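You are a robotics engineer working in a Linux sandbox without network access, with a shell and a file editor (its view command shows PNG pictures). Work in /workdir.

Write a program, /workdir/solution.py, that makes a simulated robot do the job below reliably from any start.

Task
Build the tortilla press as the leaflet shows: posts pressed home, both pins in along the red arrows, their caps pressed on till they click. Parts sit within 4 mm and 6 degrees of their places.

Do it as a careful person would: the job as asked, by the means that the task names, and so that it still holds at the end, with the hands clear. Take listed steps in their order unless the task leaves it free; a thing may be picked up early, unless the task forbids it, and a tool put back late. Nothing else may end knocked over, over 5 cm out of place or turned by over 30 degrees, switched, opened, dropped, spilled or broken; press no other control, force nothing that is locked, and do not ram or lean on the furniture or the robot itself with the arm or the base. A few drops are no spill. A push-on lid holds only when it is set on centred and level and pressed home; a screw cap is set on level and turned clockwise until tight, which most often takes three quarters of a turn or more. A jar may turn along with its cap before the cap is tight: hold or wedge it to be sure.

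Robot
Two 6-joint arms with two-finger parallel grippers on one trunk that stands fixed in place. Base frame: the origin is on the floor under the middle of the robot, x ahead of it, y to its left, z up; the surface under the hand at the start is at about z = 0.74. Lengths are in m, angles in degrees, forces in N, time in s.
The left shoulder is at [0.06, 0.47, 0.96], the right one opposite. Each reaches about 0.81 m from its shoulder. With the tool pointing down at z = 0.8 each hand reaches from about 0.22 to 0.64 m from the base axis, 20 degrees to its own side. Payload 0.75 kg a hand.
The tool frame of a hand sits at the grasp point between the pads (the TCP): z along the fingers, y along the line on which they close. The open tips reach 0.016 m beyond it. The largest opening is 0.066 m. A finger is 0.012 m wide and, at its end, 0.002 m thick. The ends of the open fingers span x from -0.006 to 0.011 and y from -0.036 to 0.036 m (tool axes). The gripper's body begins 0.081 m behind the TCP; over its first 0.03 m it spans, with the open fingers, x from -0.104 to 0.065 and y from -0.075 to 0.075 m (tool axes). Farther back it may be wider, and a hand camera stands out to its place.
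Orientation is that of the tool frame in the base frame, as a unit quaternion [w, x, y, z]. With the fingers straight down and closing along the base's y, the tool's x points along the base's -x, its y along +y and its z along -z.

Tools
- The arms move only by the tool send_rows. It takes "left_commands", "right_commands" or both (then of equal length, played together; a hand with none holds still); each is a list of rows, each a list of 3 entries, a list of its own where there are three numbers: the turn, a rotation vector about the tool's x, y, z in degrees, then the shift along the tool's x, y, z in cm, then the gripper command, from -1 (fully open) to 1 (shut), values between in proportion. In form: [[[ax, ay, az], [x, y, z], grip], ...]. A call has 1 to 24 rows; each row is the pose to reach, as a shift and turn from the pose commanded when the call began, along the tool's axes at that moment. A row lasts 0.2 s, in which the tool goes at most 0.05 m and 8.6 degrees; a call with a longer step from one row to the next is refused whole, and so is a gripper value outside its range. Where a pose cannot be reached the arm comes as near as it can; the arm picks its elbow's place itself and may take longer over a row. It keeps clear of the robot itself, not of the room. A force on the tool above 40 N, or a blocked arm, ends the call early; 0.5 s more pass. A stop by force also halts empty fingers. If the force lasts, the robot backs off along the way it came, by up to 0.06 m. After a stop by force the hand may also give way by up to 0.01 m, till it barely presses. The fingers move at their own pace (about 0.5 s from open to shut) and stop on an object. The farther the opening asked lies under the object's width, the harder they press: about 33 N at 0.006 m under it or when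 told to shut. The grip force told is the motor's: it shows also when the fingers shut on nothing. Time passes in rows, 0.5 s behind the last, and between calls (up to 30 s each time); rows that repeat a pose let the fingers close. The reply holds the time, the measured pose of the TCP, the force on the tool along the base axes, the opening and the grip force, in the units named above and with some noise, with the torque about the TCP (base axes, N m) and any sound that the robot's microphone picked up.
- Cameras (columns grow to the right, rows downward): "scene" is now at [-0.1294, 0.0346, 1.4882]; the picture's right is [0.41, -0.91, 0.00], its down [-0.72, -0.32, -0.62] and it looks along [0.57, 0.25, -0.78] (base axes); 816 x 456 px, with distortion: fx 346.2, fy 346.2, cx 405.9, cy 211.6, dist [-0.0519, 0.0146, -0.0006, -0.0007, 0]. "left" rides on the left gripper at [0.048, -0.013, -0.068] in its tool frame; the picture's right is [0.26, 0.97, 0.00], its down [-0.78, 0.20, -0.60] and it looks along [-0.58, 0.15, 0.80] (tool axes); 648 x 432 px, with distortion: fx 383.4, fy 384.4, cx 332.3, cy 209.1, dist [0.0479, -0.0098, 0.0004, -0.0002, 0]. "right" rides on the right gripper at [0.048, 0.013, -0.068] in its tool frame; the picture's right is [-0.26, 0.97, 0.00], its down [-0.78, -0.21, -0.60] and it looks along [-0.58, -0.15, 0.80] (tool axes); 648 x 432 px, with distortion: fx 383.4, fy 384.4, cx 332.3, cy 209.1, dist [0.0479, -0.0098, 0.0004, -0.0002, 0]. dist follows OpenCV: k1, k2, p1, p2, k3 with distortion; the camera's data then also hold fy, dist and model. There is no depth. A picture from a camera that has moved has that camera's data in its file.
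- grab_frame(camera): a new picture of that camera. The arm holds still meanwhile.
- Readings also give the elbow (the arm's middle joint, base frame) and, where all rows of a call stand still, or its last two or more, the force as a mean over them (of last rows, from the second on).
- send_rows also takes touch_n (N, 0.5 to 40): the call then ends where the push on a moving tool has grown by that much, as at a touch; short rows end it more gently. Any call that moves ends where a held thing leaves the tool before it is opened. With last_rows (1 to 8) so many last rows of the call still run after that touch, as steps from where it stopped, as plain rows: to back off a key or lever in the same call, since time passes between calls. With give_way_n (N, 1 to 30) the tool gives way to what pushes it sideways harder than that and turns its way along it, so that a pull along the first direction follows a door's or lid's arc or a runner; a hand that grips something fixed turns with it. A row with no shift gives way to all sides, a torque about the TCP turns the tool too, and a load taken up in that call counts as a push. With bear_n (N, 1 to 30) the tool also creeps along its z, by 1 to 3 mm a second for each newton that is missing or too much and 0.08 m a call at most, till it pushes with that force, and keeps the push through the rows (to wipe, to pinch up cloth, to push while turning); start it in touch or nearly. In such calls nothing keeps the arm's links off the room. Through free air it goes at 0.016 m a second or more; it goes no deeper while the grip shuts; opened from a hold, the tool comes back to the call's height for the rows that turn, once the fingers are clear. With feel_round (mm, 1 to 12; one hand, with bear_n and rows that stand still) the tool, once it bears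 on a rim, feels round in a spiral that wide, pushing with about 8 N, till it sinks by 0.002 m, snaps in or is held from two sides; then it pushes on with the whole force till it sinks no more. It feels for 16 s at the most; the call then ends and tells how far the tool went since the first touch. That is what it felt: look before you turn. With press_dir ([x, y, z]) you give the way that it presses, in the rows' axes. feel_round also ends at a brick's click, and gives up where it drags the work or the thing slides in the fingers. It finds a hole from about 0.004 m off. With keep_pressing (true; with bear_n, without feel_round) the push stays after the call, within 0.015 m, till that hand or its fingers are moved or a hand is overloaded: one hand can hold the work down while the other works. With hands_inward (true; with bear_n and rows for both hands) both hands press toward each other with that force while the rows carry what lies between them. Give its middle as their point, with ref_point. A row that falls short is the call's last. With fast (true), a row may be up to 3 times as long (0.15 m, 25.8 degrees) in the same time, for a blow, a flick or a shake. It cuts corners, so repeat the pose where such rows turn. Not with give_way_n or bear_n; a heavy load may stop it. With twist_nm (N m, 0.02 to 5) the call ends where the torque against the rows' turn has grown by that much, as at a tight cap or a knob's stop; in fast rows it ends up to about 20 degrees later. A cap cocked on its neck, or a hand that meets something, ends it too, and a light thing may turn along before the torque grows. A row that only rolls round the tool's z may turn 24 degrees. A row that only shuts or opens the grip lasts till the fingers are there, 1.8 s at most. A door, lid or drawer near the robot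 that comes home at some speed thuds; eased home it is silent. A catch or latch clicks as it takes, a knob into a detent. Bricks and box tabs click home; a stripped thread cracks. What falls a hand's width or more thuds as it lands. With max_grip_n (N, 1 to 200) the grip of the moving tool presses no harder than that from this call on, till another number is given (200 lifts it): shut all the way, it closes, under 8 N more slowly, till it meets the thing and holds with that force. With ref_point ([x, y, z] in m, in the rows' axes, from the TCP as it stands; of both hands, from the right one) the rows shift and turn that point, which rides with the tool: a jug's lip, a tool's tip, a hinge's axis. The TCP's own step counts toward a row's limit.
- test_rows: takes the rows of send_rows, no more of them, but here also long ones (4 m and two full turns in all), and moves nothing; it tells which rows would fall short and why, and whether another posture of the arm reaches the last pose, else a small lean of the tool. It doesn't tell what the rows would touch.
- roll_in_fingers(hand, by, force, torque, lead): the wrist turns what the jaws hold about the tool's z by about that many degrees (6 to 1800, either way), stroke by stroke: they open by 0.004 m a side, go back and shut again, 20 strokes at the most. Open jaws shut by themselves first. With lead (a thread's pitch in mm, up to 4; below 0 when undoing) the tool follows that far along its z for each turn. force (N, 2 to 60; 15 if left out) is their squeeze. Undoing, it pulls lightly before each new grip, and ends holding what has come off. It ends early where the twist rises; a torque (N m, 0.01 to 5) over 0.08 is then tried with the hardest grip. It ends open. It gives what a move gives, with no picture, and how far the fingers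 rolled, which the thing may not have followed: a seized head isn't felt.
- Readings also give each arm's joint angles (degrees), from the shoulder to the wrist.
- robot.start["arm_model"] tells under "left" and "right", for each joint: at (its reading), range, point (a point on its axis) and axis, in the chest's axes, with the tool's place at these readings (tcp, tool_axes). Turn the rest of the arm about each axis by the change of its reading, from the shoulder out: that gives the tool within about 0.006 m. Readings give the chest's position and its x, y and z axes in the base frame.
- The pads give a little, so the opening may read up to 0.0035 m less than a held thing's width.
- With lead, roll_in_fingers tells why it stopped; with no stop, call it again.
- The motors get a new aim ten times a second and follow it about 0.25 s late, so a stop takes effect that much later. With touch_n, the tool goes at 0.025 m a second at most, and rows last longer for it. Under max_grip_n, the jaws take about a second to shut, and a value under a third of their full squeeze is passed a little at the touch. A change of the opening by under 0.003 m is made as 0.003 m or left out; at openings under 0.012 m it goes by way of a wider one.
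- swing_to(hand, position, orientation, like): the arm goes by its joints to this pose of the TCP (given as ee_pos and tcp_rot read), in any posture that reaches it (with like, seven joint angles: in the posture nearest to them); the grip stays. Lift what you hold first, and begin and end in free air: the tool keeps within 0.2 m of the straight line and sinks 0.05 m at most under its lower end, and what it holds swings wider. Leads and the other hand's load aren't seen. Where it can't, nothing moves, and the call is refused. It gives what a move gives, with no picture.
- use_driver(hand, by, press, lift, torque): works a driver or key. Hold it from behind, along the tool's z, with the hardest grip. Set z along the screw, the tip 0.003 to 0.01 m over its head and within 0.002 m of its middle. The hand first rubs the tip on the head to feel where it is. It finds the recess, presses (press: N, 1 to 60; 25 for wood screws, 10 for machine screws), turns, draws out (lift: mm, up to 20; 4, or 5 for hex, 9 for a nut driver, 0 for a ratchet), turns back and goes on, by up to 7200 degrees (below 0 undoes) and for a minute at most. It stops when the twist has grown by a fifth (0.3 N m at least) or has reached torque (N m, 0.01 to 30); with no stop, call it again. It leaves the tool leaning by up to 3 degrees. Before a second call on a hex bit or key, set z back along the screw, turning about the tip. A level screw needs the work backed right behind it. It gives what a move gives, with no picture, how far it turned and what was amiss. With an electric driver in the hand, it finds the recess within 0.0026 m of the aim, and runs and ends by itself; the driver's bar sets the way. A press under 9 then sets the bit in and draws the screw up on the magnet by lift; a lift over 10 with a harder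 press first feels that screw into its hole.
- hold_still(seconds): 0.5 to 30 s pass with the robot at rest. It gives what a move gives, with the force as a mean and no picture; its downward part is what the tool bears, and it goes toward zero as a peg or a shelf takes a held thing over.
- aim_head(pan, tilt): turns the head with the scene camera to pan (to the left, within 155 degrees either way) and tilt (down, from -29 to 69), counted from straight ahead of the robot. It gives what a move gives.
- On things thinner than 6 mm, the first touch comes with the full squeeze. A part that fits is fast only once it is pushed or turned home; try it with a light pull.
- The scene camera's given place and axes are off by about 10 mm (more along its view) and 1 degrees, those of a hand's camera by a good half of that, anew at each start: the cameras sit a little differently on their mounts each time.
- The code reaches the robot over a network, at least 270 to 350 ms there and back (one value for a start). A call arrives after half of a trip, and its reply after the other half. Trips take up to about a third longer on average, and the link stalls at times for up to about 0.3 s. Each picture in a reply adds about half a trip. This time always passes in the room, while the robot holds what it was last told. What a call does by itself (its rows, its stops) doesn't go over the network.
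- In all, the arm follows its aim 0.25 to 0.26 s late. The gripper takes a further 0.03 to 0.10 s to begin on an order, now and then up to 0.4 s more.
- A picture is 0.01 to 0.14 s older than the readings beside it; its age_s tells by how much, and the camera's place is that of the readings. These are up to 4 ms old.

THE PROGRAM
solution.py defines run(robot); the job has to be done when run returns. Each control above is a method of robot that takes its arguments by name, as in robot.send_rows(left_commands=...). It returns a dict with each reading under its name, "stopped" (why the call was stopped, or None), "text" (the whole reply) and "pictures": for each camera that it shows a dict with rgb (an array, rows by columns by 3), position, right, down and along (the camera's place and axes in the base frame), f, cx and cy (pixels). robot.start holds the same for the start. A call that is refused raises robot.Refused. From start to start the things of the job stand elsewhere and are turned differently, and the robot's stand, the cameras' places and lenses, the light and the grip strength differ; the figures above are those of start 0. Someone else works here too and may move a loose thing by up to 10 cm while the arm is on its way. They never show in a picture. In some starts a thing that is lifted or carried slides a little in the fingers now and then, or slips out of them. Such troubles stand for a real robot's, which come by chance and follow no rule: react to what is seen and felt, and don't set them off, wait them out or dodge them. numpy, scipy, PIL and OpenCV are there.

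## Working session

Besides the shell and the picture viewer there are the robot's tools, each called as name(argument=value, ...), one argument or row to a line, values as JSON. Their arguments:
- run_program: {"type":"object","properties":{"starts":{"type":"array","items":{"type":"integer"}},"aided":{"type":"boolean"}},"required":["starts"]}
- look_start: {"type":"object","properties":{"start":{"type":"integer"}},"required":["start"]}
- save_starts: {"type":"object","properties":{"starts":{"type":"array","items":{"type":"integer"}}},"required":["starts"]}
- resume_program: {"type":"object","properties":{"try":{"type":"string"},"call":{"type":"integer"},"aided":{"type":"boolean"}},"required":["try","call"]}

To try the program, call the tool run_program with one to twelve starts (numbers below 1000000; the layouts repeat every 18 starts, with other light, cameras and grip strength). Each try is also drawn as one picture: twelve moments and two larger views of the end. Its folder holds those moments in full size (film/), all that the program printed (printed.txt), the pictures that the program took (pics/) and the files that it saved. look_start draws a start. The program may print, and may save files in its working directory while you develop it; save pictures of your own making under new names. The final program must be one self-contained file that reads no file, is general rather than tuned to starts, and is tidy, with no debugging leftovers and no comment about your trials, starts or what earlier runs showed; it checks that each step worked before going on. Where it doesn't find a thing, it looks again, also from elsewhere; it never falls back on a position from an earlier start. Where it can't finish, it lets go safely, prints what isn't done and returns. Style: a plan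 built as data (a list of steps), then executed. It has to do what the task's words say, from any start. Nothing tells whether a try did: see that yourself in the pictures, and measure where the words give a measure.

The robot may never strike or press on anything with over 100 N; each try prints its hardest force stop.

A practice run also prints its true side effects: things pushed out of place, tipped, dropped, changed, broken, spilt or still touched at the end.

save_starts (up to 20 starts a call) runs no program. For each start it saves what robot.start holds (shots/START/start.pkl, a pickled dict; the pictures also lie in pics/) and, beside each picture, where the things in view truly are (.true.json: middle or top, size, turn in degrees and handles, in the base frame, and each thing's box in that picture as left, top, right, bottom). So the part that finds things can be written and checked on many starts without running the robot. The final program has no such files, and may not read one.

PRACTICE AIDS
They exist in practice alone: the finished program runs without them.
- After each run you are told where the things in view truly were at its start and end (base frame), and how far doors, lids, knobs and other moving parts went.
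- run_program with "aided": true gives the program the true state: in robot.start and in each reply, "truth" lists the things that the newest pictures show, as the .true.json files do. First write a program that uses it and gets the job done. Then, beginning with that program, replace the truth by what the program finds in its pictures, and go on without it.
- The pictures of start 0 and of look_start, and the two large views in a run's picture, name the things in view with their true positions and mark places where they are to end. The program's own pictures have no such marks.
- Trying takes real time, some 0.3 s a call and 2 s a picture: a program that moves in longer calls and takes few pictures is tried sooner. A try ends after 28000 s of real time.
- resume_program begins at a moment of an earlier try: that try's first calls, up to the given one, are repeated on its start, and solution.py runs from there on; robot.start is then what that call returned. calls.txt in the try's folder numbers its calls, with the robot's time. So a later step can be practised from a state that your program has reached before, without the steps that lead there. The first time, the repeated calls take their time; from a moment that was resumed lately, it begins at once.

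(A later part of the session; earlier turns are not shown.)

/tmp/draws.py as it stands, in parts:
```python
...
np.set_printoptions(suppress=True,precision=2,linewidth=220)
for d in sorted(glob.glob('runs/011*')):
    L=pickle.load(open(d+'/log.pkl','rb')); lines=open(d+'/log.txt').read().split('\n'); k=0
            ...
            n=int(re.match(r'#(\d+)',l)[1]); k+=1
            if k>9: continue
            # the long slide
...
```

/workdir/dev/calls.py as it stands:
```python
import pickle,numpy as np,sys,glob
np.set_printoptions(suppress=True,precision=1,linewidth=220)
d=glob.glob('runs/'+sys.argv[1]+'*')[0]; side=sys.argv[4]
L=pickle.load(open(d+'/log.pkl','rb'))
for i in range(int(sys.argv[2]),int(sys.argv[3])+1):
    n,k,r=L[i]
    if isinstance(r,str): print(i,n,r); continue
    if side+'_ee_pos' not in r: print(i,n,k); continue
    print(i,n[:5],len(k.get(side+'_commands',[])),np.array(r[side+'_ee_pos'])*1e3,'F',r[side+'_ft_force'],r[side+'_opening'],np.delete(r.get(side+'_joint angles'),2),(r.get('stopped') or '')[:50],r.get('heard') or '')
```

View /tmp/a.png

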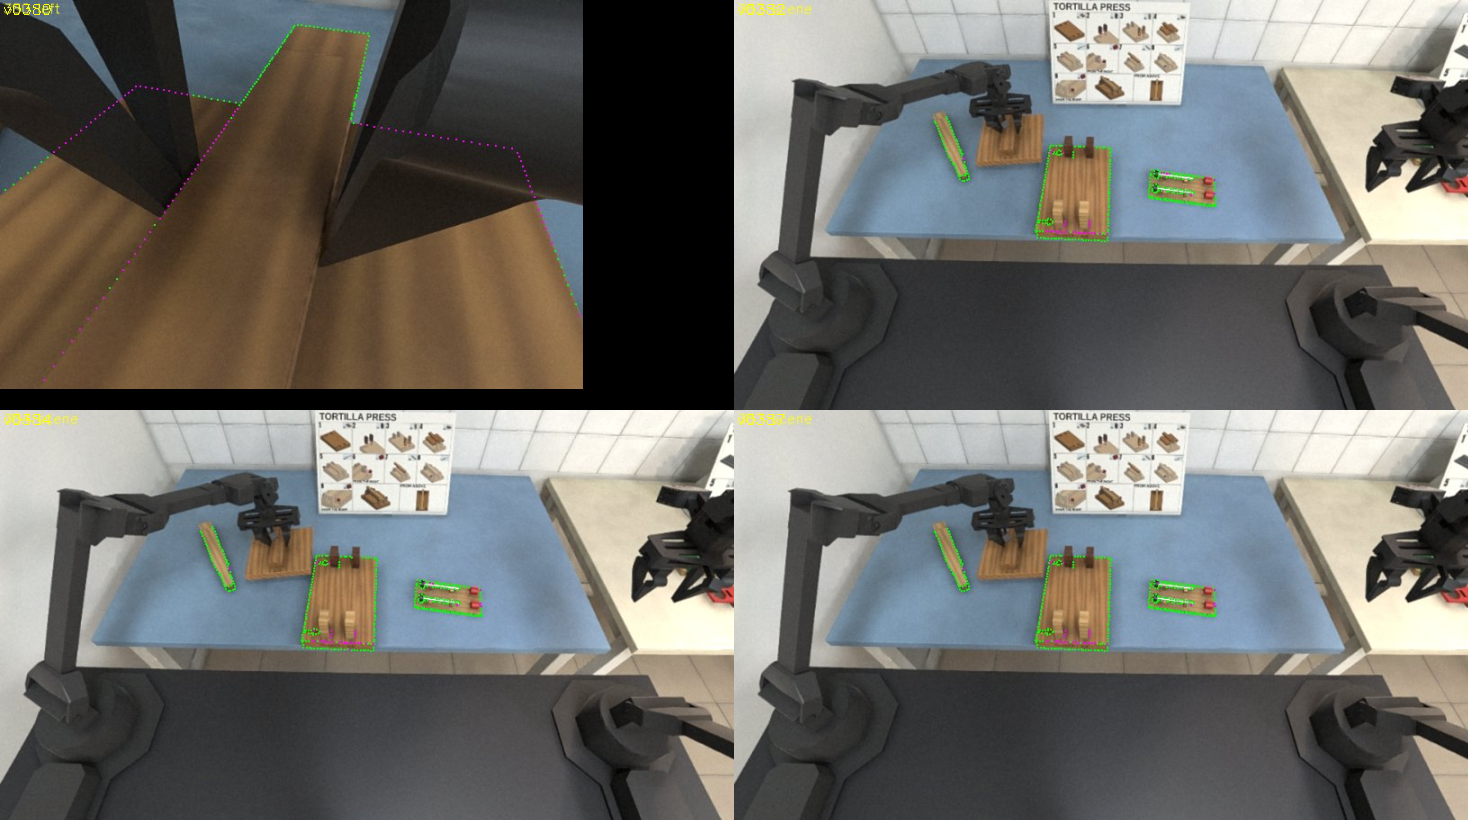

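```bash
cd /workdir && W=175 dev/lg 011_start43 520 588 | grep -v -E "placings|transfers|by_|settle" | cut -c1-175 | head -70
```

```text
#523 < inspect out 35.8 aside 0.8 deg 0.3 [0.2 0.8 35.8 -0.1 -0.3 -0.1] cpu 1.1
#527 < inspect out 31.9 aside 0.5 deg 0.2 [-0. 0.5 31.9 0.1 -0.1 0.] cpu 1.2
#528 < advance (0.019 0.5) met -3.0 out 26.7 aside 4.1 deg 0.9 [2.4 3.6 26.7 0.5 -0.7 0.2] left p [392.2 -41.1 865.7] F [-3.9, 8.4, -3.0] op 0.0354 
#530 < inspect out 29.7 aside 4.6 deg 1.2 [2.2 3.9 29.8 -0.9 -0.7 0.2] cpu 1.2
#534 > line_up left lever lever[0. -112. 76.] 0.0315 (right left) [-0. 0. 0.]
#536 < inspect out 41.0 aside 9.6 deg 1.3 [4.6 8.5 41. -0.4 -1.2 0.2] cpu 1.3
#540 < inspect out 32.4 aside 0.3 deg 0.4 [-0.1 0.3 32.4 0.3 -0.2 0.] cpu 1.3
#541 < advance (0.019 0.5) met -1.4 out 20.3 aside 1.1 deg 0.5 [1. 0.8 20.3 0.2 -0.4 0.1] left p [389.1 -39.5 858.7] F [0.6, -1.0, -1.4] op 0.0354 
#543 < inspect out 28.6 aside 1.3 deg 3.2 [-0.5 0.6 28.6 -3.2 -0.2 0.2] 
#544 > line_up left lever lever[0. -112. 76.] 0.0315 (right left) [0. 0. 0.]
#546 < inspect out 34.3 aside 1.5 deg 3.3 [-1. 0.5 34.3 -3.3 -0.3 0.1] cpu 1.1
#551 < inspect out 32.6 aside 0.9 deg 0.3 [-0.4 0.8 32.6 0.1 -0.2 -0.] cpu 1.4
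#553 < advance (0.019 0.5) met -1.8 out 21.9 aside 1.4 deg 0.4 [1.1 0.9 21.9 0.2 -0.4 0.] left p [388.6 -39.6 860.2] F [-2.7, 4.1, -1.8] op 0.0354 
#555 < inspect out 27.5 aside 1.6 deg 2.2 [0.5 1.1 27.5 -2.2 -0.3 -0.1] 
#559 > line_up left lever lever[0. -112. 76.] 0.0315 (right left) [0. -0. 0.]
#561 < inspect out 38.7 aside 5.8 deg 2.1 [3.7 4.2 38.7 -2. -0.5 0.] cpu 1.6
#569 < inspect out 37.3 aside 2.8 deg 0.4 [2. 1.8 37.3 -0.3 0.3 0.1] cpu 1.6
#577 < inspect out 35.3 aside 1.1 deg 1.4 [0.7 0.4 35.4 -0.6 1.2 -0.1] cpu 1.5
#583 < advance (0.019 0.5) met -1.6 out 22.2 aside 1.6 deg 0.4 [1.5 -0.7 22.2 0.2 -0.2 0.1] left p [386.8 -39.5 860.2] F [-2.5, 5.4, -1.6] op 0.0354 
#585 right plate: False seen 97 sh 0.53 su 0 [0.1 0.1 -0.1 -0.1 -0.1 -0.] err [-0.6 -2.8 -0.2]
#585 < inspect out 29.3 aside 1.4 deg 2.8 [1.4 -0.4 29.3 -2.8 -0.2 0.1] cpu 1.6
#586 PRINT lever: the lever does not go in
#586 > recover
#587 > begin lever[0. -112. 76.]
#587 > take_stock
```

```bash
cd /workdir && W=175 dev/lg 011_start45 0 28 'zzz|unseen|route|confirm|picks' | grep -E "base|PRINT|====" | head -30; echo;  W=175 dev/lg 011_start38 180 215 | grep -v -E "placings|transfers|by_|settle" | head -40
```

```text
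#0 ======== 0 find the kit t=0.0 cpu=1
#4 find scene base False True sh 0.96 [528.8 -47. 740. -0. 0. 90.1] err [2.8 -0. 0.]
#6 left base: True seen 495 sh 0.95 su 2 [-2.7 7.4 -2.7 2.8 1.1 -0.1] err [6.1 3. 0.1]
#8 left base: True seen 286 sh 0.97 su 2 [0.8 -3.1 0.4 -0.1 0. 0.4] err [5.8 3.4 0.1]
#10 left base: True seen 280 sh 0.83 su 6 [-11.1 -3.9 -1. -0.1 0.4 -0.2] err [9.8 -6.5 0.1]
#13 right base: True seen 464 sh 0.89 su 3 [-24.3 -3.9 -12.5 0.6 3.4 -1.4] err [9.3 -2.8 -0.4]
#15 right base: True seen 415 sh 0.99 su 1 [-0.3 1.9 -1.8 0.3 0.1 0.2] err [7.4 0.2 0.3]
#17 right base: True seen 260 sh 0.89 su 6 [2.3 1.2 -1.1 0.2 -0.6 -0.1] err [6.8 -0.4 0.3]
#19 ======== 1 bring the base within reach t=41.4 cpu=17
#19 > centre_base
#19 > close_on right base G[-0. 118. 37. 122. -122. 11.] [54. 42. 68. -9. 64. -122.]
#22 right base: True seen 483 sh 0.97 su 7 [15.9 -0.5 -0.7 0.5 0.1 0.] err [3.7 -10.6 0.3]
#22 PRINT bring the base within reach: the base lies otherwise than expected
#22 > centre_base
#22 > close_on right base G[-0. 118. 37. 122. -122. 11.] [54. 45. 62. -9. 67. -122.]
#25 right base: False seen 478 sh 0.05 su 0 [-0.1 0. -0.1 0. 0. -0.1] err [-2.3 -37.6 0.3]
#25 find right base True True sh 0.99 [544.8 8.6 740.1 0. -0. 86.8] err [6.8 2.6 0.1]
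#25 PRINT bring the base within reach: the base lies otherwise than expected
#25 > centre_base
#26 > close_on left base G[-0. 118. 37. 122. -122. 11.] [54. 49. 55. -8. 70. -127.]

#181 < advance (0.011 0.5) met -0.0 out 9.5 aside 0.6 deg 0.4 [0.5 -0.1 9.5 -0.1 -0.1 0.3] right p [263.5 62. 836.2] F [0.9, 1.3, -2.8] op 0.031 
#183 < inspect out 9.3 aside 0.1 deg 1.3 [0.4 -0.1 9.3 0. 1.3 0.4] 
#184 < advance (0) met -0.9 out 2.1 aside 1.0 deg 0.2 [-0.4 0.9 2.1 -0.1 0.2 -0.] right p [264.4 62.5 828.9] F [-1.1, -3.4, -0.9] op 0.031 
#185 < push [-0. 0. 8.] right p [264. 62.1 828.5] F [1.7, 4.9, 5.3] op 0.031 
#186 TEXT right hand out of reach, approached as far as the arm can: row 4 (row 4: the arm would meet the robot's body; short by 0.006 m and 1.0 degrees)
#186 < push [-0. 0. 14.] right p [263.9 62. 828.4] F [2.4, 6.6, 8.8] op 0.031 
#187 TEXT right hand out of reach, approached as far as the arm can: row 1 (row 1: the arm would meet the robot's body; short by 0.005 m and 1.0 degrees)
#187 < push [-0. 0. 20.] right p [263.9 62.1 828.3] F [2.8, 7.5, 8.5] op 0.031 
#188 TEXT right hand out of reach, approached as far as the arm can: row 1 (row 1: the arm would meet the robot's body; short by 0.008 m and 1.0 degrees)
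#188 < push [-0. 0. 26.] right p [263.9 62. 828.3] F [2.6, 6.5, 8.8] op 0.031 
#189 TEXT right hand out of reach, approached as far as the arm can: row 1 (row 1: the arm would meet the robot's body; short by 0.012 m and 1.0 degrees)
#189 < push [-0. 0. 32.] right p [263.8 62. 828.3] F [3.2, 6.2, 7.9] op 0.031 
#190 TEXT right hand out of reach, approached as far as the arm can: row 1 (row 1: the arm would meet the robot's body; short by 0.016 m and 2.0 degrees)
#190 < push [-0. 0. 37.] right p [263.8 61.9 828.3] F [1.5, 6.5, 8.3] op 0.031 
#191 < push [0. 0. 0.] right p [263.8 61.9 828.6] F [-0.1, -0.6, 0.2] op 0.031 
#191 > finish first tall post (left right) 0.0005
#191 > let_go right base
#192 < push [0. 0. 0.] right p [263.6 62. 828.7] F [-0.5, -2.9, 0.0] op 0.031 
#197 < inspect out 1.5 aside 0.0 deg 0.1 [-0. -0. 1.5 0. 0.1 -0.] 
#197 PRINT first tall post: the tall post is 1.5 mm short of its place and 0.0 mm aside
#197 > recover
#197 > begin tall post[-29. -112. 34.]
#197 > take_stock
#200 > regrip tall post 1 tall post[-29. -112. 34.] (left right)
#200 > close_on left tall post 1 G[-10. -0. 56. 166. 0. 69.] [44. 10. 126. 72. 37. 68.]
#209 < hold left p [265.5 84. 830.3] F [-1.6, 1.9, 0.2] op 0.031 off [0.6 0. 0.2 0. 0.3 -0.] 
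#211 > enter left tall post 1 tall post[-29. -112. 34.] (right left)
#212 < advance (0) met 2.3 out 0.9 aside 1.1 deg 0.3 [0.7 -0.7 0.9 -0.2 -0.1 0.1] left p [265.7 83.5 829.9] F [-1.2, -0.6, 2.3] op 0.031 
#213 < push [-0. 0. 8.] left p [265.5 83.7 829.7] F [0.2, -2.6, 5.6] op 0.031 
#214 TEXT heard: snap
#214 < push [-0. 0. 14.] left p [266.5 84.4 828.7] F [3.8, -9.9, 5.9] op 0.031 
#215 < push [-0. 0. 20.] left p [266.5 84.1 828.5] F [3.5, -4.0, 15.4] op 0.031 
```

```bash
cd /workdir && python3 dev/calls.py 011_start43 519 562 left | grep -v grab; W=175 dev/lg 011_start43 586 625 | grep -E "inspect|advance|pick|finish" | head -20; grep -c . runs/011_start43/log.txt; for r in 37 38 40 41 43 45 46 47 49; do echo $r $(awk '/========/{lab=$3" "$4" "$5" "$6} /> line_up/{c[lab]++} END{for(l in c) print l":"c[l]}' runs/011_start$r/log.txt | sort -n | sed -E 's/ t=[0-9.]*//; s/ cpu=[0-9]*//' | awk -F: '{split($1,a," "); printf "%s:%s ", a[1], $2}'); done
```

```text
519 send_ 4 [390.9 -33.1 866. ] F [4.0, -8.3, -1.2] 0.0354 [ 62.6  48.3  53.9 -19.7  66.3  60.1]  
520 send_ 4 [391.2 -33.5 869.2] F [-2.1, 3.7, -2.5] 0.0354 [ 62.6  48.   53.9 -19.7  66.2  60.1]  
521 send_ 4 [391.7 -33.1 869.6] F [-2.9, 5.4, -2.0] 0.0354 [ 62.5  48.   53.8 -19.6  66.3  59.9]  
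524 send_ 4 [391.  -33.1 867. ] F [2.7, -7.4, -1.4] 0.0354 [ 62.6  48.   54.4 -20.1  65.7  60.5]  
525 send_ 4 [391.5 -32.9 867.2] F [0.0, 0.7, -2.6] 0.0354 [ 62.6  48.   54.4 -20.1  65.7  60.5]  
528 send_ 19 [395.  -34.9 863.3] F [-3.9, 8.4, -3.0] 0.0354 [ 62.4  48.6  54.2 -20.3  64.7  61. ]  
531 send_ 4 [397.4 -37.3 873.7] F [-3.3, 5.2, -2.1] 0.0354 [ 62.2  48.5  52.5 -20.   65.9  60.4]  
532 swing 0 [398.2 -37.6 875.1] F [-3.1, 6.7, -3.1] 0.0354 [ 62.2  48.5  52.2 -20.   66.1  60.4]  
533 swing 0 [398.3 -37.9 875.6] F [0.3, 0.7, -1.3] 0.0354 [ 62.2  48.5  52.1 -20.1  66.2  60.4]  
534 swing 0 [398.3 -37.8 875.6] F [0.5, -0.9, -1.4] 0.0354 [ 62.2  48.5  52.1 -20.1  66.2  60.4]  
537 send_ 5 [390.8 -32.4 865.1] F [4.3, -9.4, -2.6] 0.0354 [ 63.   47.6  55.9 -21.7  64.5  62.2]  
538 send_ 4 [390.8 -32.5 868.6] F [1.7, -4.1, -1.5] 0.0354 [ 63.   47.1  56.3 -21.8  64.3  62.2]  
541 send_ 19 [391.9 -33.  856.6] F [0.6, -1.0, -1.4] 0.0354 [ 62.9  48.   56.9 -22.   62.7  62.9]  
544 send_ 4 [391.7 -31.5 862.8] F [3.4, -6.1, -2.3] 0.0354 [ 62.9  47.4  56.7 -21.8  63.6  62.5]  
547 send_ 4 [391.7 -30.6 867.1] F [-0.1, -1.3, -2.1] 0.0354 [ 63.8  46.   59.6 -25.8  61.5  65.6]  
548 send_ 4 [391.6 -30.7 866.6] F [2.7, -7.2, -1.9] 0.0354 [ 63.8  46.   59.8 -25.8  61.3  65.9]  
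549 send_ 4 [391.1 -31.7 867.6] F [-2.4, 5.7, -2.1] 0.0354 [ 63.9  46.   59.6 -25.8  61.3  65.7]  
552 send_ 4 [390.6 -31.8 868.5] F [-0.7, 2.2, -4.1] 0.0354 [ 63.9  45.9  59.5 -25.9  61.5  65.9]  
553 send_ 19 [391.8 -32.9 857.9] F [-2.7, 4.1, -1.8] 0.0354 [ 63.9  46.8  60.  -26.3  60.   66.6]  
556 send_ 4 [394.1 -37.2 870.3] F [1.9, -4.7, -0.8] 0.0354 [ 63.9  46.8  57.8 -26.   61.5  65.8]  
557 swing 0 [394.2 -36.7 869.8] F [2.6, -6.1, -0.8] 0.0354 [ 63.9  46.7  57.9 -26.   61.5  65.8]  
558 swing 0 [394.4 -36.1 869.2] F [1.9, -5.2, -0.4] 0.0354 [ 63.8  46.7  58.  -26.   61.4  65.8]  
559 swing 0 [394.4 -35.9 869.1] F [2.2, -4.6, -1.9] 0.0354 [ 63.8  46.7  58.  -26.   61.4  65.8]  
562 send_ 4 [392.4 -34.3 866.4] F [0.0, 0.0, -2.5] 0.0354 [ 64.6  45.9  61.  -29.2  59.3  68.7]  
#591 < inspect out 59.5 aside 1.1 deg 0.5 [-0.7 0.8 59.5 -0.4 0.3 -0.2] 
#595 < inspect out 41.6 aside 1.8 deg 0.3 [1.4 1.1 41.6 0.2 -0.2 0.1] cpu 1.3
#603 < inspect out 33.3 aside 1.6 deg 0.6 [0.1 1.6 33.3 -0.1 0.5 -0.3] cpu 1.1
#606 < advance (0.019 0.5) met -1.8 out 21.8 aside 1.1 deg 0.4 [-0.1 1.2 21.8 0.2 0.2 -0.3] left p [388.9 -39.1 859.8] F [-2.1, 4.6, -1.8] op 0.0354 
#608 < inspect out 21.9 aside 2.0 deg 0.7 [-0.8 1.9 21.9 0.3 0.3 -0.5] 
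#609 < advance (0.004 0) met -3.2 out 5.7 aside 0.6 deg 0.4 [-0.7 0.1 5.7 0.1 0.3 -0.3] left p [388. -38.2 843.4] F [-0.2, 2.8, -3.2] op 0.0354 
#611 < inspect out 5.8 aside 1.0 deg 0.5 [-0.8 0.6 5.8 0.2 0.3 -0.3] cpu 1.0
#615 < advance (-0.001 2.5) met -0.0 out -0.6 aside 2.3 deg 0.3 [-1.6 -1.7 -0.6 -0.1 0.3 0.2] left p [387. -36.1 836.9] F [-2.7, 5.9, -1.9] op 0.0354 
#615 > finish lever (right left) 0.002
#621 < inspect out -1.5 aside 0.9 deg 0.4 [-0.6 -0.7 -1.5 0.2 0.1 0.3] cpu 1.1
#624 > pick_for (pin 1) {left right}
#624 > pick right pin 1 G[41. -0. 11. 180. 0. 0.] [431. -200. 756. 0. 0. -80.] [31. 28. 96. 0. 56. -69.]
1536
37 2:3 3:1 4:1 5:1 6:1 7:1 8:2 9:1 10:2 11:2
38 2:1 3:1 4:1 5:1 6:3 7:1 8:2 9:1 10:1 11:2
40 2:1 3:6 4:1 5:3 6:1 7:2 8:2 9:1 10:1 11:2
41 2:2 3:1 4:1 5:1 6:2 7:1 8:2 9:1 10:1 11:2
43 2:2 3:1 4:1 5:1 6:2 7:1 8:2 9:7 10:1 11:2
45 2:1 3:2 4:1 5:1 6:2 7:1 8:2 9:2 10:1 11:2
46 2:1 3:1 4:1 5:1 6:1 7:4 8:2 9:1 10:1 11:2
47 2:4 3:2 4:1 5:4 6:2 7:1 8:2 9:1 10:1 11:2
49 2:1 3:1 4:1 5:1 6:1 7:1 8:2 9:1 10:1 11:2
```

```bash
cd /workdir && sed -i 's/if k>9: continue/if k%4 and not 30<k<42: continue/; s/runs\/011\*/runs\/011_start36/' /tmp/draws.py && python3 /tmp/draws.py | cut -c1-200 | head -40; cat dev/dry.py; cat dev/top.py
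```

```text
start36 77 xz -0.85 p0 [ 646.3 -154.6  774.6] d [ -70.5 -120.2  -19. ] Fz 8.1 -2.0 ght short post 1: False seen 156 sh 0.04 su 0 [ 0.2 -0.5 7.8 2. -0. -0. ] err [-53.8 -88.9 -2.9]
start36 122 xz -0.85 p0 [ 624.2 -180.2  759.1] d [ -65.  -116.     5.3] Fz -1.7 -0.8 ight short post 1: False seen 122 sh 0.04 su 0 [ 0.2 -0.5 3.3 0.1 0. -0. ] err [ -69.5 -110.7 1.9]
start36 167 xz -0.85 p0 [ 626.5 -180.4  764.9] d [ -65.7 -117.8   -1.8] Fz -1.1 -1.9 ight short post 1: False seen 117 sh 0.03 su 0 [-0.2 -2.5 1. 0.6 -0.1 -0. ] err [ -66.9 -107.1 1.5]
start36 215 xz -0.85 p0 [ 647.5 -157.9  774.3] d [ -71.5 -121.1  -18.8] Fz 9.9 0.4 ight short post 1: False seen 185 sh 0.02 su 0 [-0.1 1.8 -3.3 -0. -0. -0. ] err [-51.6 -85.1 -3.6]
start36 261 xz -0.85 p0 [ 648.7 -157.6  774.5] d [ -69.2 -120.   -19.2] Fz 6.7 -0.7 ight short post 1: False seen 169 sh 0.02 su 0 [ 0.1 3. -3.9 -0.6 -0. -0. ] err [-49. -79.9 -3.7]
start36 314 xz -0.85 p0 [ 648.7 -167.9  774.4] d [-105.9  -89.1  -16.9] Fz 8.8 -1.2 ight short post 1: False seen 166 sh 0.02 su 0 [-0.1 -5.7 -0. -0.2 -0. 0. ] err [-77.6 -67.9 -1.4]
start36 360 xz -0.85 p0 [ 622.4 -190.5  761.8] d [ -62.9 -116.7    1.5] Fz -0.7 -1.4 ight short post 1: False seen 120 sh 0.04 su 0 [-0.4 -4.9 3. 1. -0.1 -0. ] err [ -68.7 -111.3 2.5]
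start36 392 xz -0.84 p0 [ 634.8 -179.4  774.6] d [ -71.1 -119.4  -14.8] Fz 6.0 -1.8 ight short post 1: False seen 159 sh 0.02 su 0 [-0. 2.7 -1.2 -1. -0. -0.1] err [-64. -95.6 0.1]
start36 403 xz -0.85 p0 [ 654.1 -164.9  774.3] d [ -72.7 -119.   -18.6] Fz 7.8 -1.1 ight short post 1: False seen 182 sh 0.01 su 0 [-0. 0.5 -3.3 -0.7 -0. 0. ] err [-46. -80.2 -4.6]
start36 416 xz -0.85 p0 [ 643.9 -175.2  774.5] d [ -70.4 -121.   -13.1] Fz 5.4 -2.1 ight short post 1: False seen 103 sh 0.25 su 13 [ 2.1 -1.2 36.3 -17.3 1.5 0.7] err [-53.7 -90.6 1.5]
start36 428 xz -0.86 p0 [ 651.6 -163.7  771.9] d [ -63.7 -118.1    0. ] Fz 5.6 6.7 ight short post 1: unseen
start36 518 xz -0.84 p0 [ 722.  -202.3  774.5] d [-108.1  -89.1  -18.5] Fz 6.2 0.8 ight short post 2: False seen 175 sh 0.05 su 0 [-0. 1. 0. 0.3 0. -0. ] err [-78.2 -67.9 -0.2]
start36 528 xz -0.84 p0 [ 723.  -199.2  774.6] d [-108.6  -89.2  -19.6] Fz 7.8 0.0 ight short post 2: False seen 169 sh 0.00 su 0 [ 0. 0. 0. 0. -0. -0.] err [-77.4 -65.9 -1.5]
start36 538 xz -0.84 p0 [ 723.1 -199.6  774.4] d [-109.   -88.4  -19.3] Fz 6.8 -0.1 ight short post 2: False seen 172 sh 0.05 su 0 [ 0. -0.8 -0. 0.1 0. 0. ] err [-77. -65.6 -1.2]
start36 548 xz -0.84 p0 [ 722.8 -199.   774.6] d [-108.5  -90.1  -19.4] Fz 8.4 -0.7 ight short post 2: False seen 165 sh 0.00 su 0 [ 0. 0. 0. 0. -0. 0.] err [-77.9 -66.4 -1.1]
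start36 560 xz -0.84 p0 [ 725.1 -198.2  774.5] d [-108.1  -90.   -19.4] Fz 7.0 0.2 ight short post 2: unseen
start36 570 xz -0.84 p0 [ 723.2 -199.   774.3] d [-108.8  -90.3  -19.2] Fz 9.2 0.4 ight short post 2: False seen 167 sh 0.06 su 0 [ 0. -1.7 -0. 0.1 0. 0. ] err [-77.8 -66.2 -1. ]
start36 601 xz -0.84 p0 [ 726.6 -202.6  774.5] d [-88.2  32.2 -18.5] Fz 7.1 1.1 ight short post 2: True seen 210 sh 0.95 su 22 [ 1.3 -26.3 41.9 -4.3 0.8 -0.5] err [ 0.3 0.7 -1.2]
start36 648 xz -0.84 p0 [ 715.3 -181.7  774.4] d [-109.8  -88.4  -19.2] Fz 7.3 1.2 ight short post 2: False seen 165 sh 0.00 su 0 [ 0. 0. 0. -0. -0. 0.] err [-75.8 -66. -2.3]
start36 695 xz -0.84 p0 [ 715.  -177.3  774.6] d [-107.3  -89.6  -19.5] Fz 7.6 0.9 ight short post 2: False seen 171 sh 0.06 su 0 [-0. 2.1 -0.1 -0.4 0. -0. ] err [-75.2 -63.1 -1.3]
start36 739 xz -0.86 p0 [ 715.1 -175.7  774.5] d [  8.8 -50.   -2.5] Fz 6.9 4.6 ight short post 2: unseen
start36 784 xz -0.70 p0 [ 721.9 -214.8  776.2] d [-49.6  -1.4 -19. ] Fz 8.1 1.8 ight short post 2: True seen 258 sh 0.94 su 9 [ 0.4 -26.2 17.1 1. -0.2 -0.5] err [ 1.7 0.1 -1.4]
start36 826 xz -0.71 p0 [ 723.  -213.6  776.2] d [-50.6  -1.9 -19.1] Fz 7.4 0.1 ight short post 2: True seen 254 sh 0.93 su 8 [ 0.4 -27.5 18.3 -0.4 -0. -0. ] err [ 2. 0.2 -1.2]
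start36 869 xz -0.71 p0 [ 723.6 -208.1  776.3] d [-20.3 -88.5 -19.7] Fz 8.6 -1.4 ight short post 2: unseen
start36 916 xz -0.84 p0 [ 723.2 -206.   774.6] d [-108.1  -88.7  -19.4] Fz 7.6 -1.1 ight short post 2: unseen
start36 949 xz -0.84 p0 [ 726.2 -202.9  774.4] d [-107.5  -88.7  -19. ] Fz 6.9 0.4 ight short post 2: False seen 169 sh 0.05 su 0 [-0. 0.4 -0. -0.4 0. 0. ] err [-74.3 -62.8 -1.3]
start36 995 xz -0.84 p0 [ 698.  -325.3  773.9] d [-132.8  -45.8  -16.4] Fz 8.4 -1.4 ight short post 2: False seen 195 sh 0.19 su 22 [ 0.9 -50.7 4.1 -20. 0.4 0.3] err [-95.8 -37. -1.2]
start36 1040 xz -0.84 p0 [ 698.6 -324.6  774.2] d [-131.3  -46.6  -18.1] Fz 8.3 -1.1 right short post 2: False seen 204 sh 0.07 su 0 [-0. 0.7 0. -3.8 -0. -0. ] err [-95.1 -36.8 -1.8]
start36 1080 xz -0.84 p0 [ 698.8 -323.8  773.9] d [-132.5  -47.9  -17.8] Fz 8.3 -1.0 right short post 2: False seen 198 sh 0.08 su 0 [-0.1 1.9 0. -3.4 -0. -0. ] err [-96.1 -36.2 -1.7]
start36 1123 xz -0.84 p0 [ 699.7 -323.6  774.1] d [-132.   -45.8  -18.2] Fz 6.2 -0.9 right short post 2: False seen 200 sh 0.07 su 0 [-0.1 2.3 0. -3.6 -0. -0. ] err [-95.6 -35.9 -1.6]
# dry run: ideal arms, ideal sight; tests the planning on the layouts
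import pickle,json,numpy as np,sys,os,glob,types,subprocess,cv2
def load(tag):
    os.makedirs(f'/tmp/dry/{tag}',exist_ok=True);os.chdir(f'/tmp/dry/{tag}')
    src=''.join(l for f in sorted(glob.glob('/workdir/src/[a-z]_*.py')) for l in open(f) if not (l.startswith('from ') and l.rstrip().endswith('import *')))
    src+='\n'+open('/workdir/dev/devrt.py').read();open('sol.py','w').write(src)
    sys.path.insert(0,os.getcwd());import sol;return sol
class Refused(Exception): pass
def tpose(S,x):
    n=x['name'];c=np.array(x['centre']);y=x['yaw'];pose,Rz,Ry,shift=S.pose,S.Rz,S.Ry,S.shift
    if 'base' in n or 'rest' in n: return pose(None,[c[0],c[1],.74])@Rz(y)
    if 'plate' in n: return pose(None,[c[0],c[1],.74])@Rz(y)@shift(y=-.021)
    if 'lever' in n: return pose(None,[c[0],c[1],.74])@Rz(y)@shift(y=-.1275)
    if 'post' in n: return pose(None,[c[0],c[1],.75])@Rz(y)@Ry(-90)@shift(z=-(x['size'][2]/2-.02))
class Fake:
    Refused=Refused
    def __init__(s,S,n):
        s.S=S;s.start=pickle.load(open(f'/workdir/shots/{n}/start.pkl','rb'))
        s.q={h:np.delete(s.start[h+'_joint angles'],2) for h in S.SIDES};s.op={h:.066 for h in S.SIDES};s.t=0;s.block={h:0 for h in S.SIDES}
    def reply(s):
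        S=s.S;r=dict(stopped=None,text='',time=round(s.t,1),pictures={})
        for h in S.SIDES:
            T=S.tool_at(h,s.q[h]);r.update({h+'_ee_pos':T[:3,3],h+'_tcp_rot':np.roll(S.Rotation.from_matrix(T[:3,:3]).as_quat(),1),h+'_joint angles':np.insert(s.q[h],2,0),h+'_opening':round(s.op[h],4),h+'_finger_force':0,h+'_ft_force':[0,0,0],h+'_ft_torque':[0,0,0]})
        return r
    def send_rows(s,**k):
        S=s.S
        for h in S.SIDES:
            T=S.tool_at(h,s.q[h]);rows=k.get(h+'_commands',[]);assert len(rows)<=24;L=T
            for a,p,g in rows:
                P=T@S.twist(np.r_[np.array(p)/100,np.radians(a)]);d,e=S.gap(L,P);L=P;assert d<=.05 and e<=8.6,(d,e)
                c=S.joints_near(h,P,s.q[h]);assert np.isfinite(c).all()
                if ((c<S.LOWEST-1)|(c>S.HIGHEST+1)).any(): S.say('LIMIT',h,c.round())
                s.q[h]=c;o=(1-g)/2*.066
                if o>s.block[h]+.002: s.block[h]=0
                s.op[h]=max(o,s.block[h]);s.t+=.2
        s.t+=.85;return s.reply()
    def swing_to(s,hand,position,orientation,like): s.q[hand]=np.delete(like,2);s.t+=2.5;return s.reply()
    def hold_still(s,seconds): s.t+=seconds;return s.reply()
    def aim_head(s,pan,tilt): s.t+=1;return s.reply()
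    def grab_frame(s,camera): s.t+=.6;s.pics+=1;return dict(pictures={},text='')
    pics=0
def setup(S,n):
    fake=Fake(S,n%18);B=S.Builder;S.lag=lambda *a,**k:np.zeros(6)
    d=glob.glob(f'/workdir/runs/00[78]_start{n%18+18}')[0]
    def snap(self,camera):
        self.call('grab_frame',camera=camera);return types.SimpleNamespace(camera=camera+' camera',fits={})
    def spot(self,p,name): p.fits[name]=types.SimpleNamespace(share=1,seen=100);return True
    def survey(self):
        self.park();w=self.world
        dd=json.load(open(d+'/pics/005_scene.json'));dd['rgb']=cv2.imread(d+'/pics/005_scene.png')[:,:,::-1].copy();p=S.Picture(dd);w.head=p.told;self.map_room(p)
        things={(x['name'],tuple(x['centre'])):x for x in pickle.load(open(d+'/truth.pkl','rb'))}
        for c in ('scene','left','right'):
            for x in json.load(open(f'/workdir/shots/{n%18}/pics/000_{c}.true.json'))['things']:
                same=[y for y in things.values() if y['name']==x['name']]
                if len(same)<1+('post' in x['name']) and all(np.linalg.norm(np.subtract(y['centre'],x['centre']))>.01 for y in same): things[(x['name'],tuple(x['centre']))]=x
        count={}
        for x in things.values():
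            k=S.kind_of(x['name'])
            if k and k not in('pin','cap'):
                count[k]=count.get(k,0)+1;T=tpose(S,x);w.put(k+(f' {count[k]}' if 'post' in k else ''),T,S.level(T,1,1),None,k)
        for name,(k,T) in S.ON_REST.items(): w.put(name,T,S.spread(1,1),'rest',k)
        miss=[k for k in S.KIT if k not in w.kind]
        if miss: S.print('missing',miss)
    close=B.close_on
    def close_on(self,side,name,grasp,*a,**k):
        grip=self.set_grip
        def g(sd,o,**k):
            if o==0: fake.block[sd]=grasp.widths[0]-.001
            return grip(sd,o,**k)
        self.set_grip=g
        try: return close(self,side,name,grasp,*a,**k)
        finally: del self.set_grip
    push=B.push
    def push_(self,loads): self.heard+='snap';return push(self,loads)
    B.snap,B.spot,B.survey,B.close_on,B.push=snap,spot,survey,close_on,push_
    S.keep=lambda b,i:pickle.dump((i,0,{k:v for k,v in b.__dict__.items() if k!='robot'}),open(f'dry{i:02d}.pkl','wb'))
    return fake
def reload(n,i):
    S=load(f'{n}x');fake=setup(S,n);_,_,d=pickle.load(open(f'/tmp/dry/{n}/dry{i:02d}.pkl','rb'))
    b=S.Builder.__new__(S.Builder);b.__dict__.update(d);b.robot=S.Rec(fake);fake.q=dict(b.world.q);return S,b
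if __name__=='__main__':
    if len(sys.argv)>2 or sys.argv[1]=='all':
        from concurrent.futures import ThreadPoolExecutor
        def job(n): print(subprocess.run([sys.executable,__file__,str(n)],capture_output=True,text=True,env=dict(os.environ,OMP_NUM_THREADS='1',OPENBLAS_NUM_THREADS='1')).stdout.strip(),flush=True)
        list(ThreadPoolExecutor(2).map(job,range(18) if sys.argv[1]=='all' else sys.argv[1:]))
    else:
        n=int(sys.argv[1]);S=load(n);fake=setup(S,n);S.TRIES=2;out=[];S._print=lambda *a,**k:print(*a,**k) if k else out.append(' '.join(map(str,a)))
        S.run(fake);t=open('log.txt').read();b=S.REC[0].b
        print(n,f't={fake.t:.0f} calls={S.REC[0].n} pics={fake.pics}',t.split()[-1],'base',S.mm(b.world.at('base'))[[0,1,5]].round(),*[f'{k}={t.count(v)}' for k,v in dict(slide='close_on left base',slide_r='close_on right base',down='> set_down',air='> pass_over',drag='> draw_in',blind='take_view False',limit='LIMIT').items() if t.count(v)],'|',' | '.join(o[:110] if not 'Traceback' in o and 'File' not in o else o for o in out))
import numpy as np,cv2
def top(S,b,f='/tmp/top.png',extra=()):
    im=np.full((700,1200,3),255,np.uint8);px=lambda p:np.rint(np.c_[600-p[:,1]*1000,850-p[:,0]*1000]).astype(np.int32)
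    (x0,y0),(x1,y1)=b.table;cv2.polylines(im,[px(np.array([[x0,y0],[x1,y0],[x1,y1],[x0,y1]]))],True,(255,200,150),1)
    for T,sh in b.fixtures[:2]+[(b.world.at(n),b.world.shape(n)) for n in b.world.kind]+list(extra):
        for c in sh.corners+sh.marks: cv2.polylines(im,[cv2.convexHull(px(S.move(T,c)))],True,(0,0,0),1)
    for n in b.world.kind: cv2.putText(im,n,tuple(px(b.world.at(n)[None,:3,3])[0]),0,.4,(0,0,255))
    for s in S.SIDES:
        for r in (500,600,700): cv2.circle(im,tuple(px(S.shoulder(s)[None])[0]),r,(200,200,200),1)
    if f: cv2.imwrite(f,im)
    return im
```

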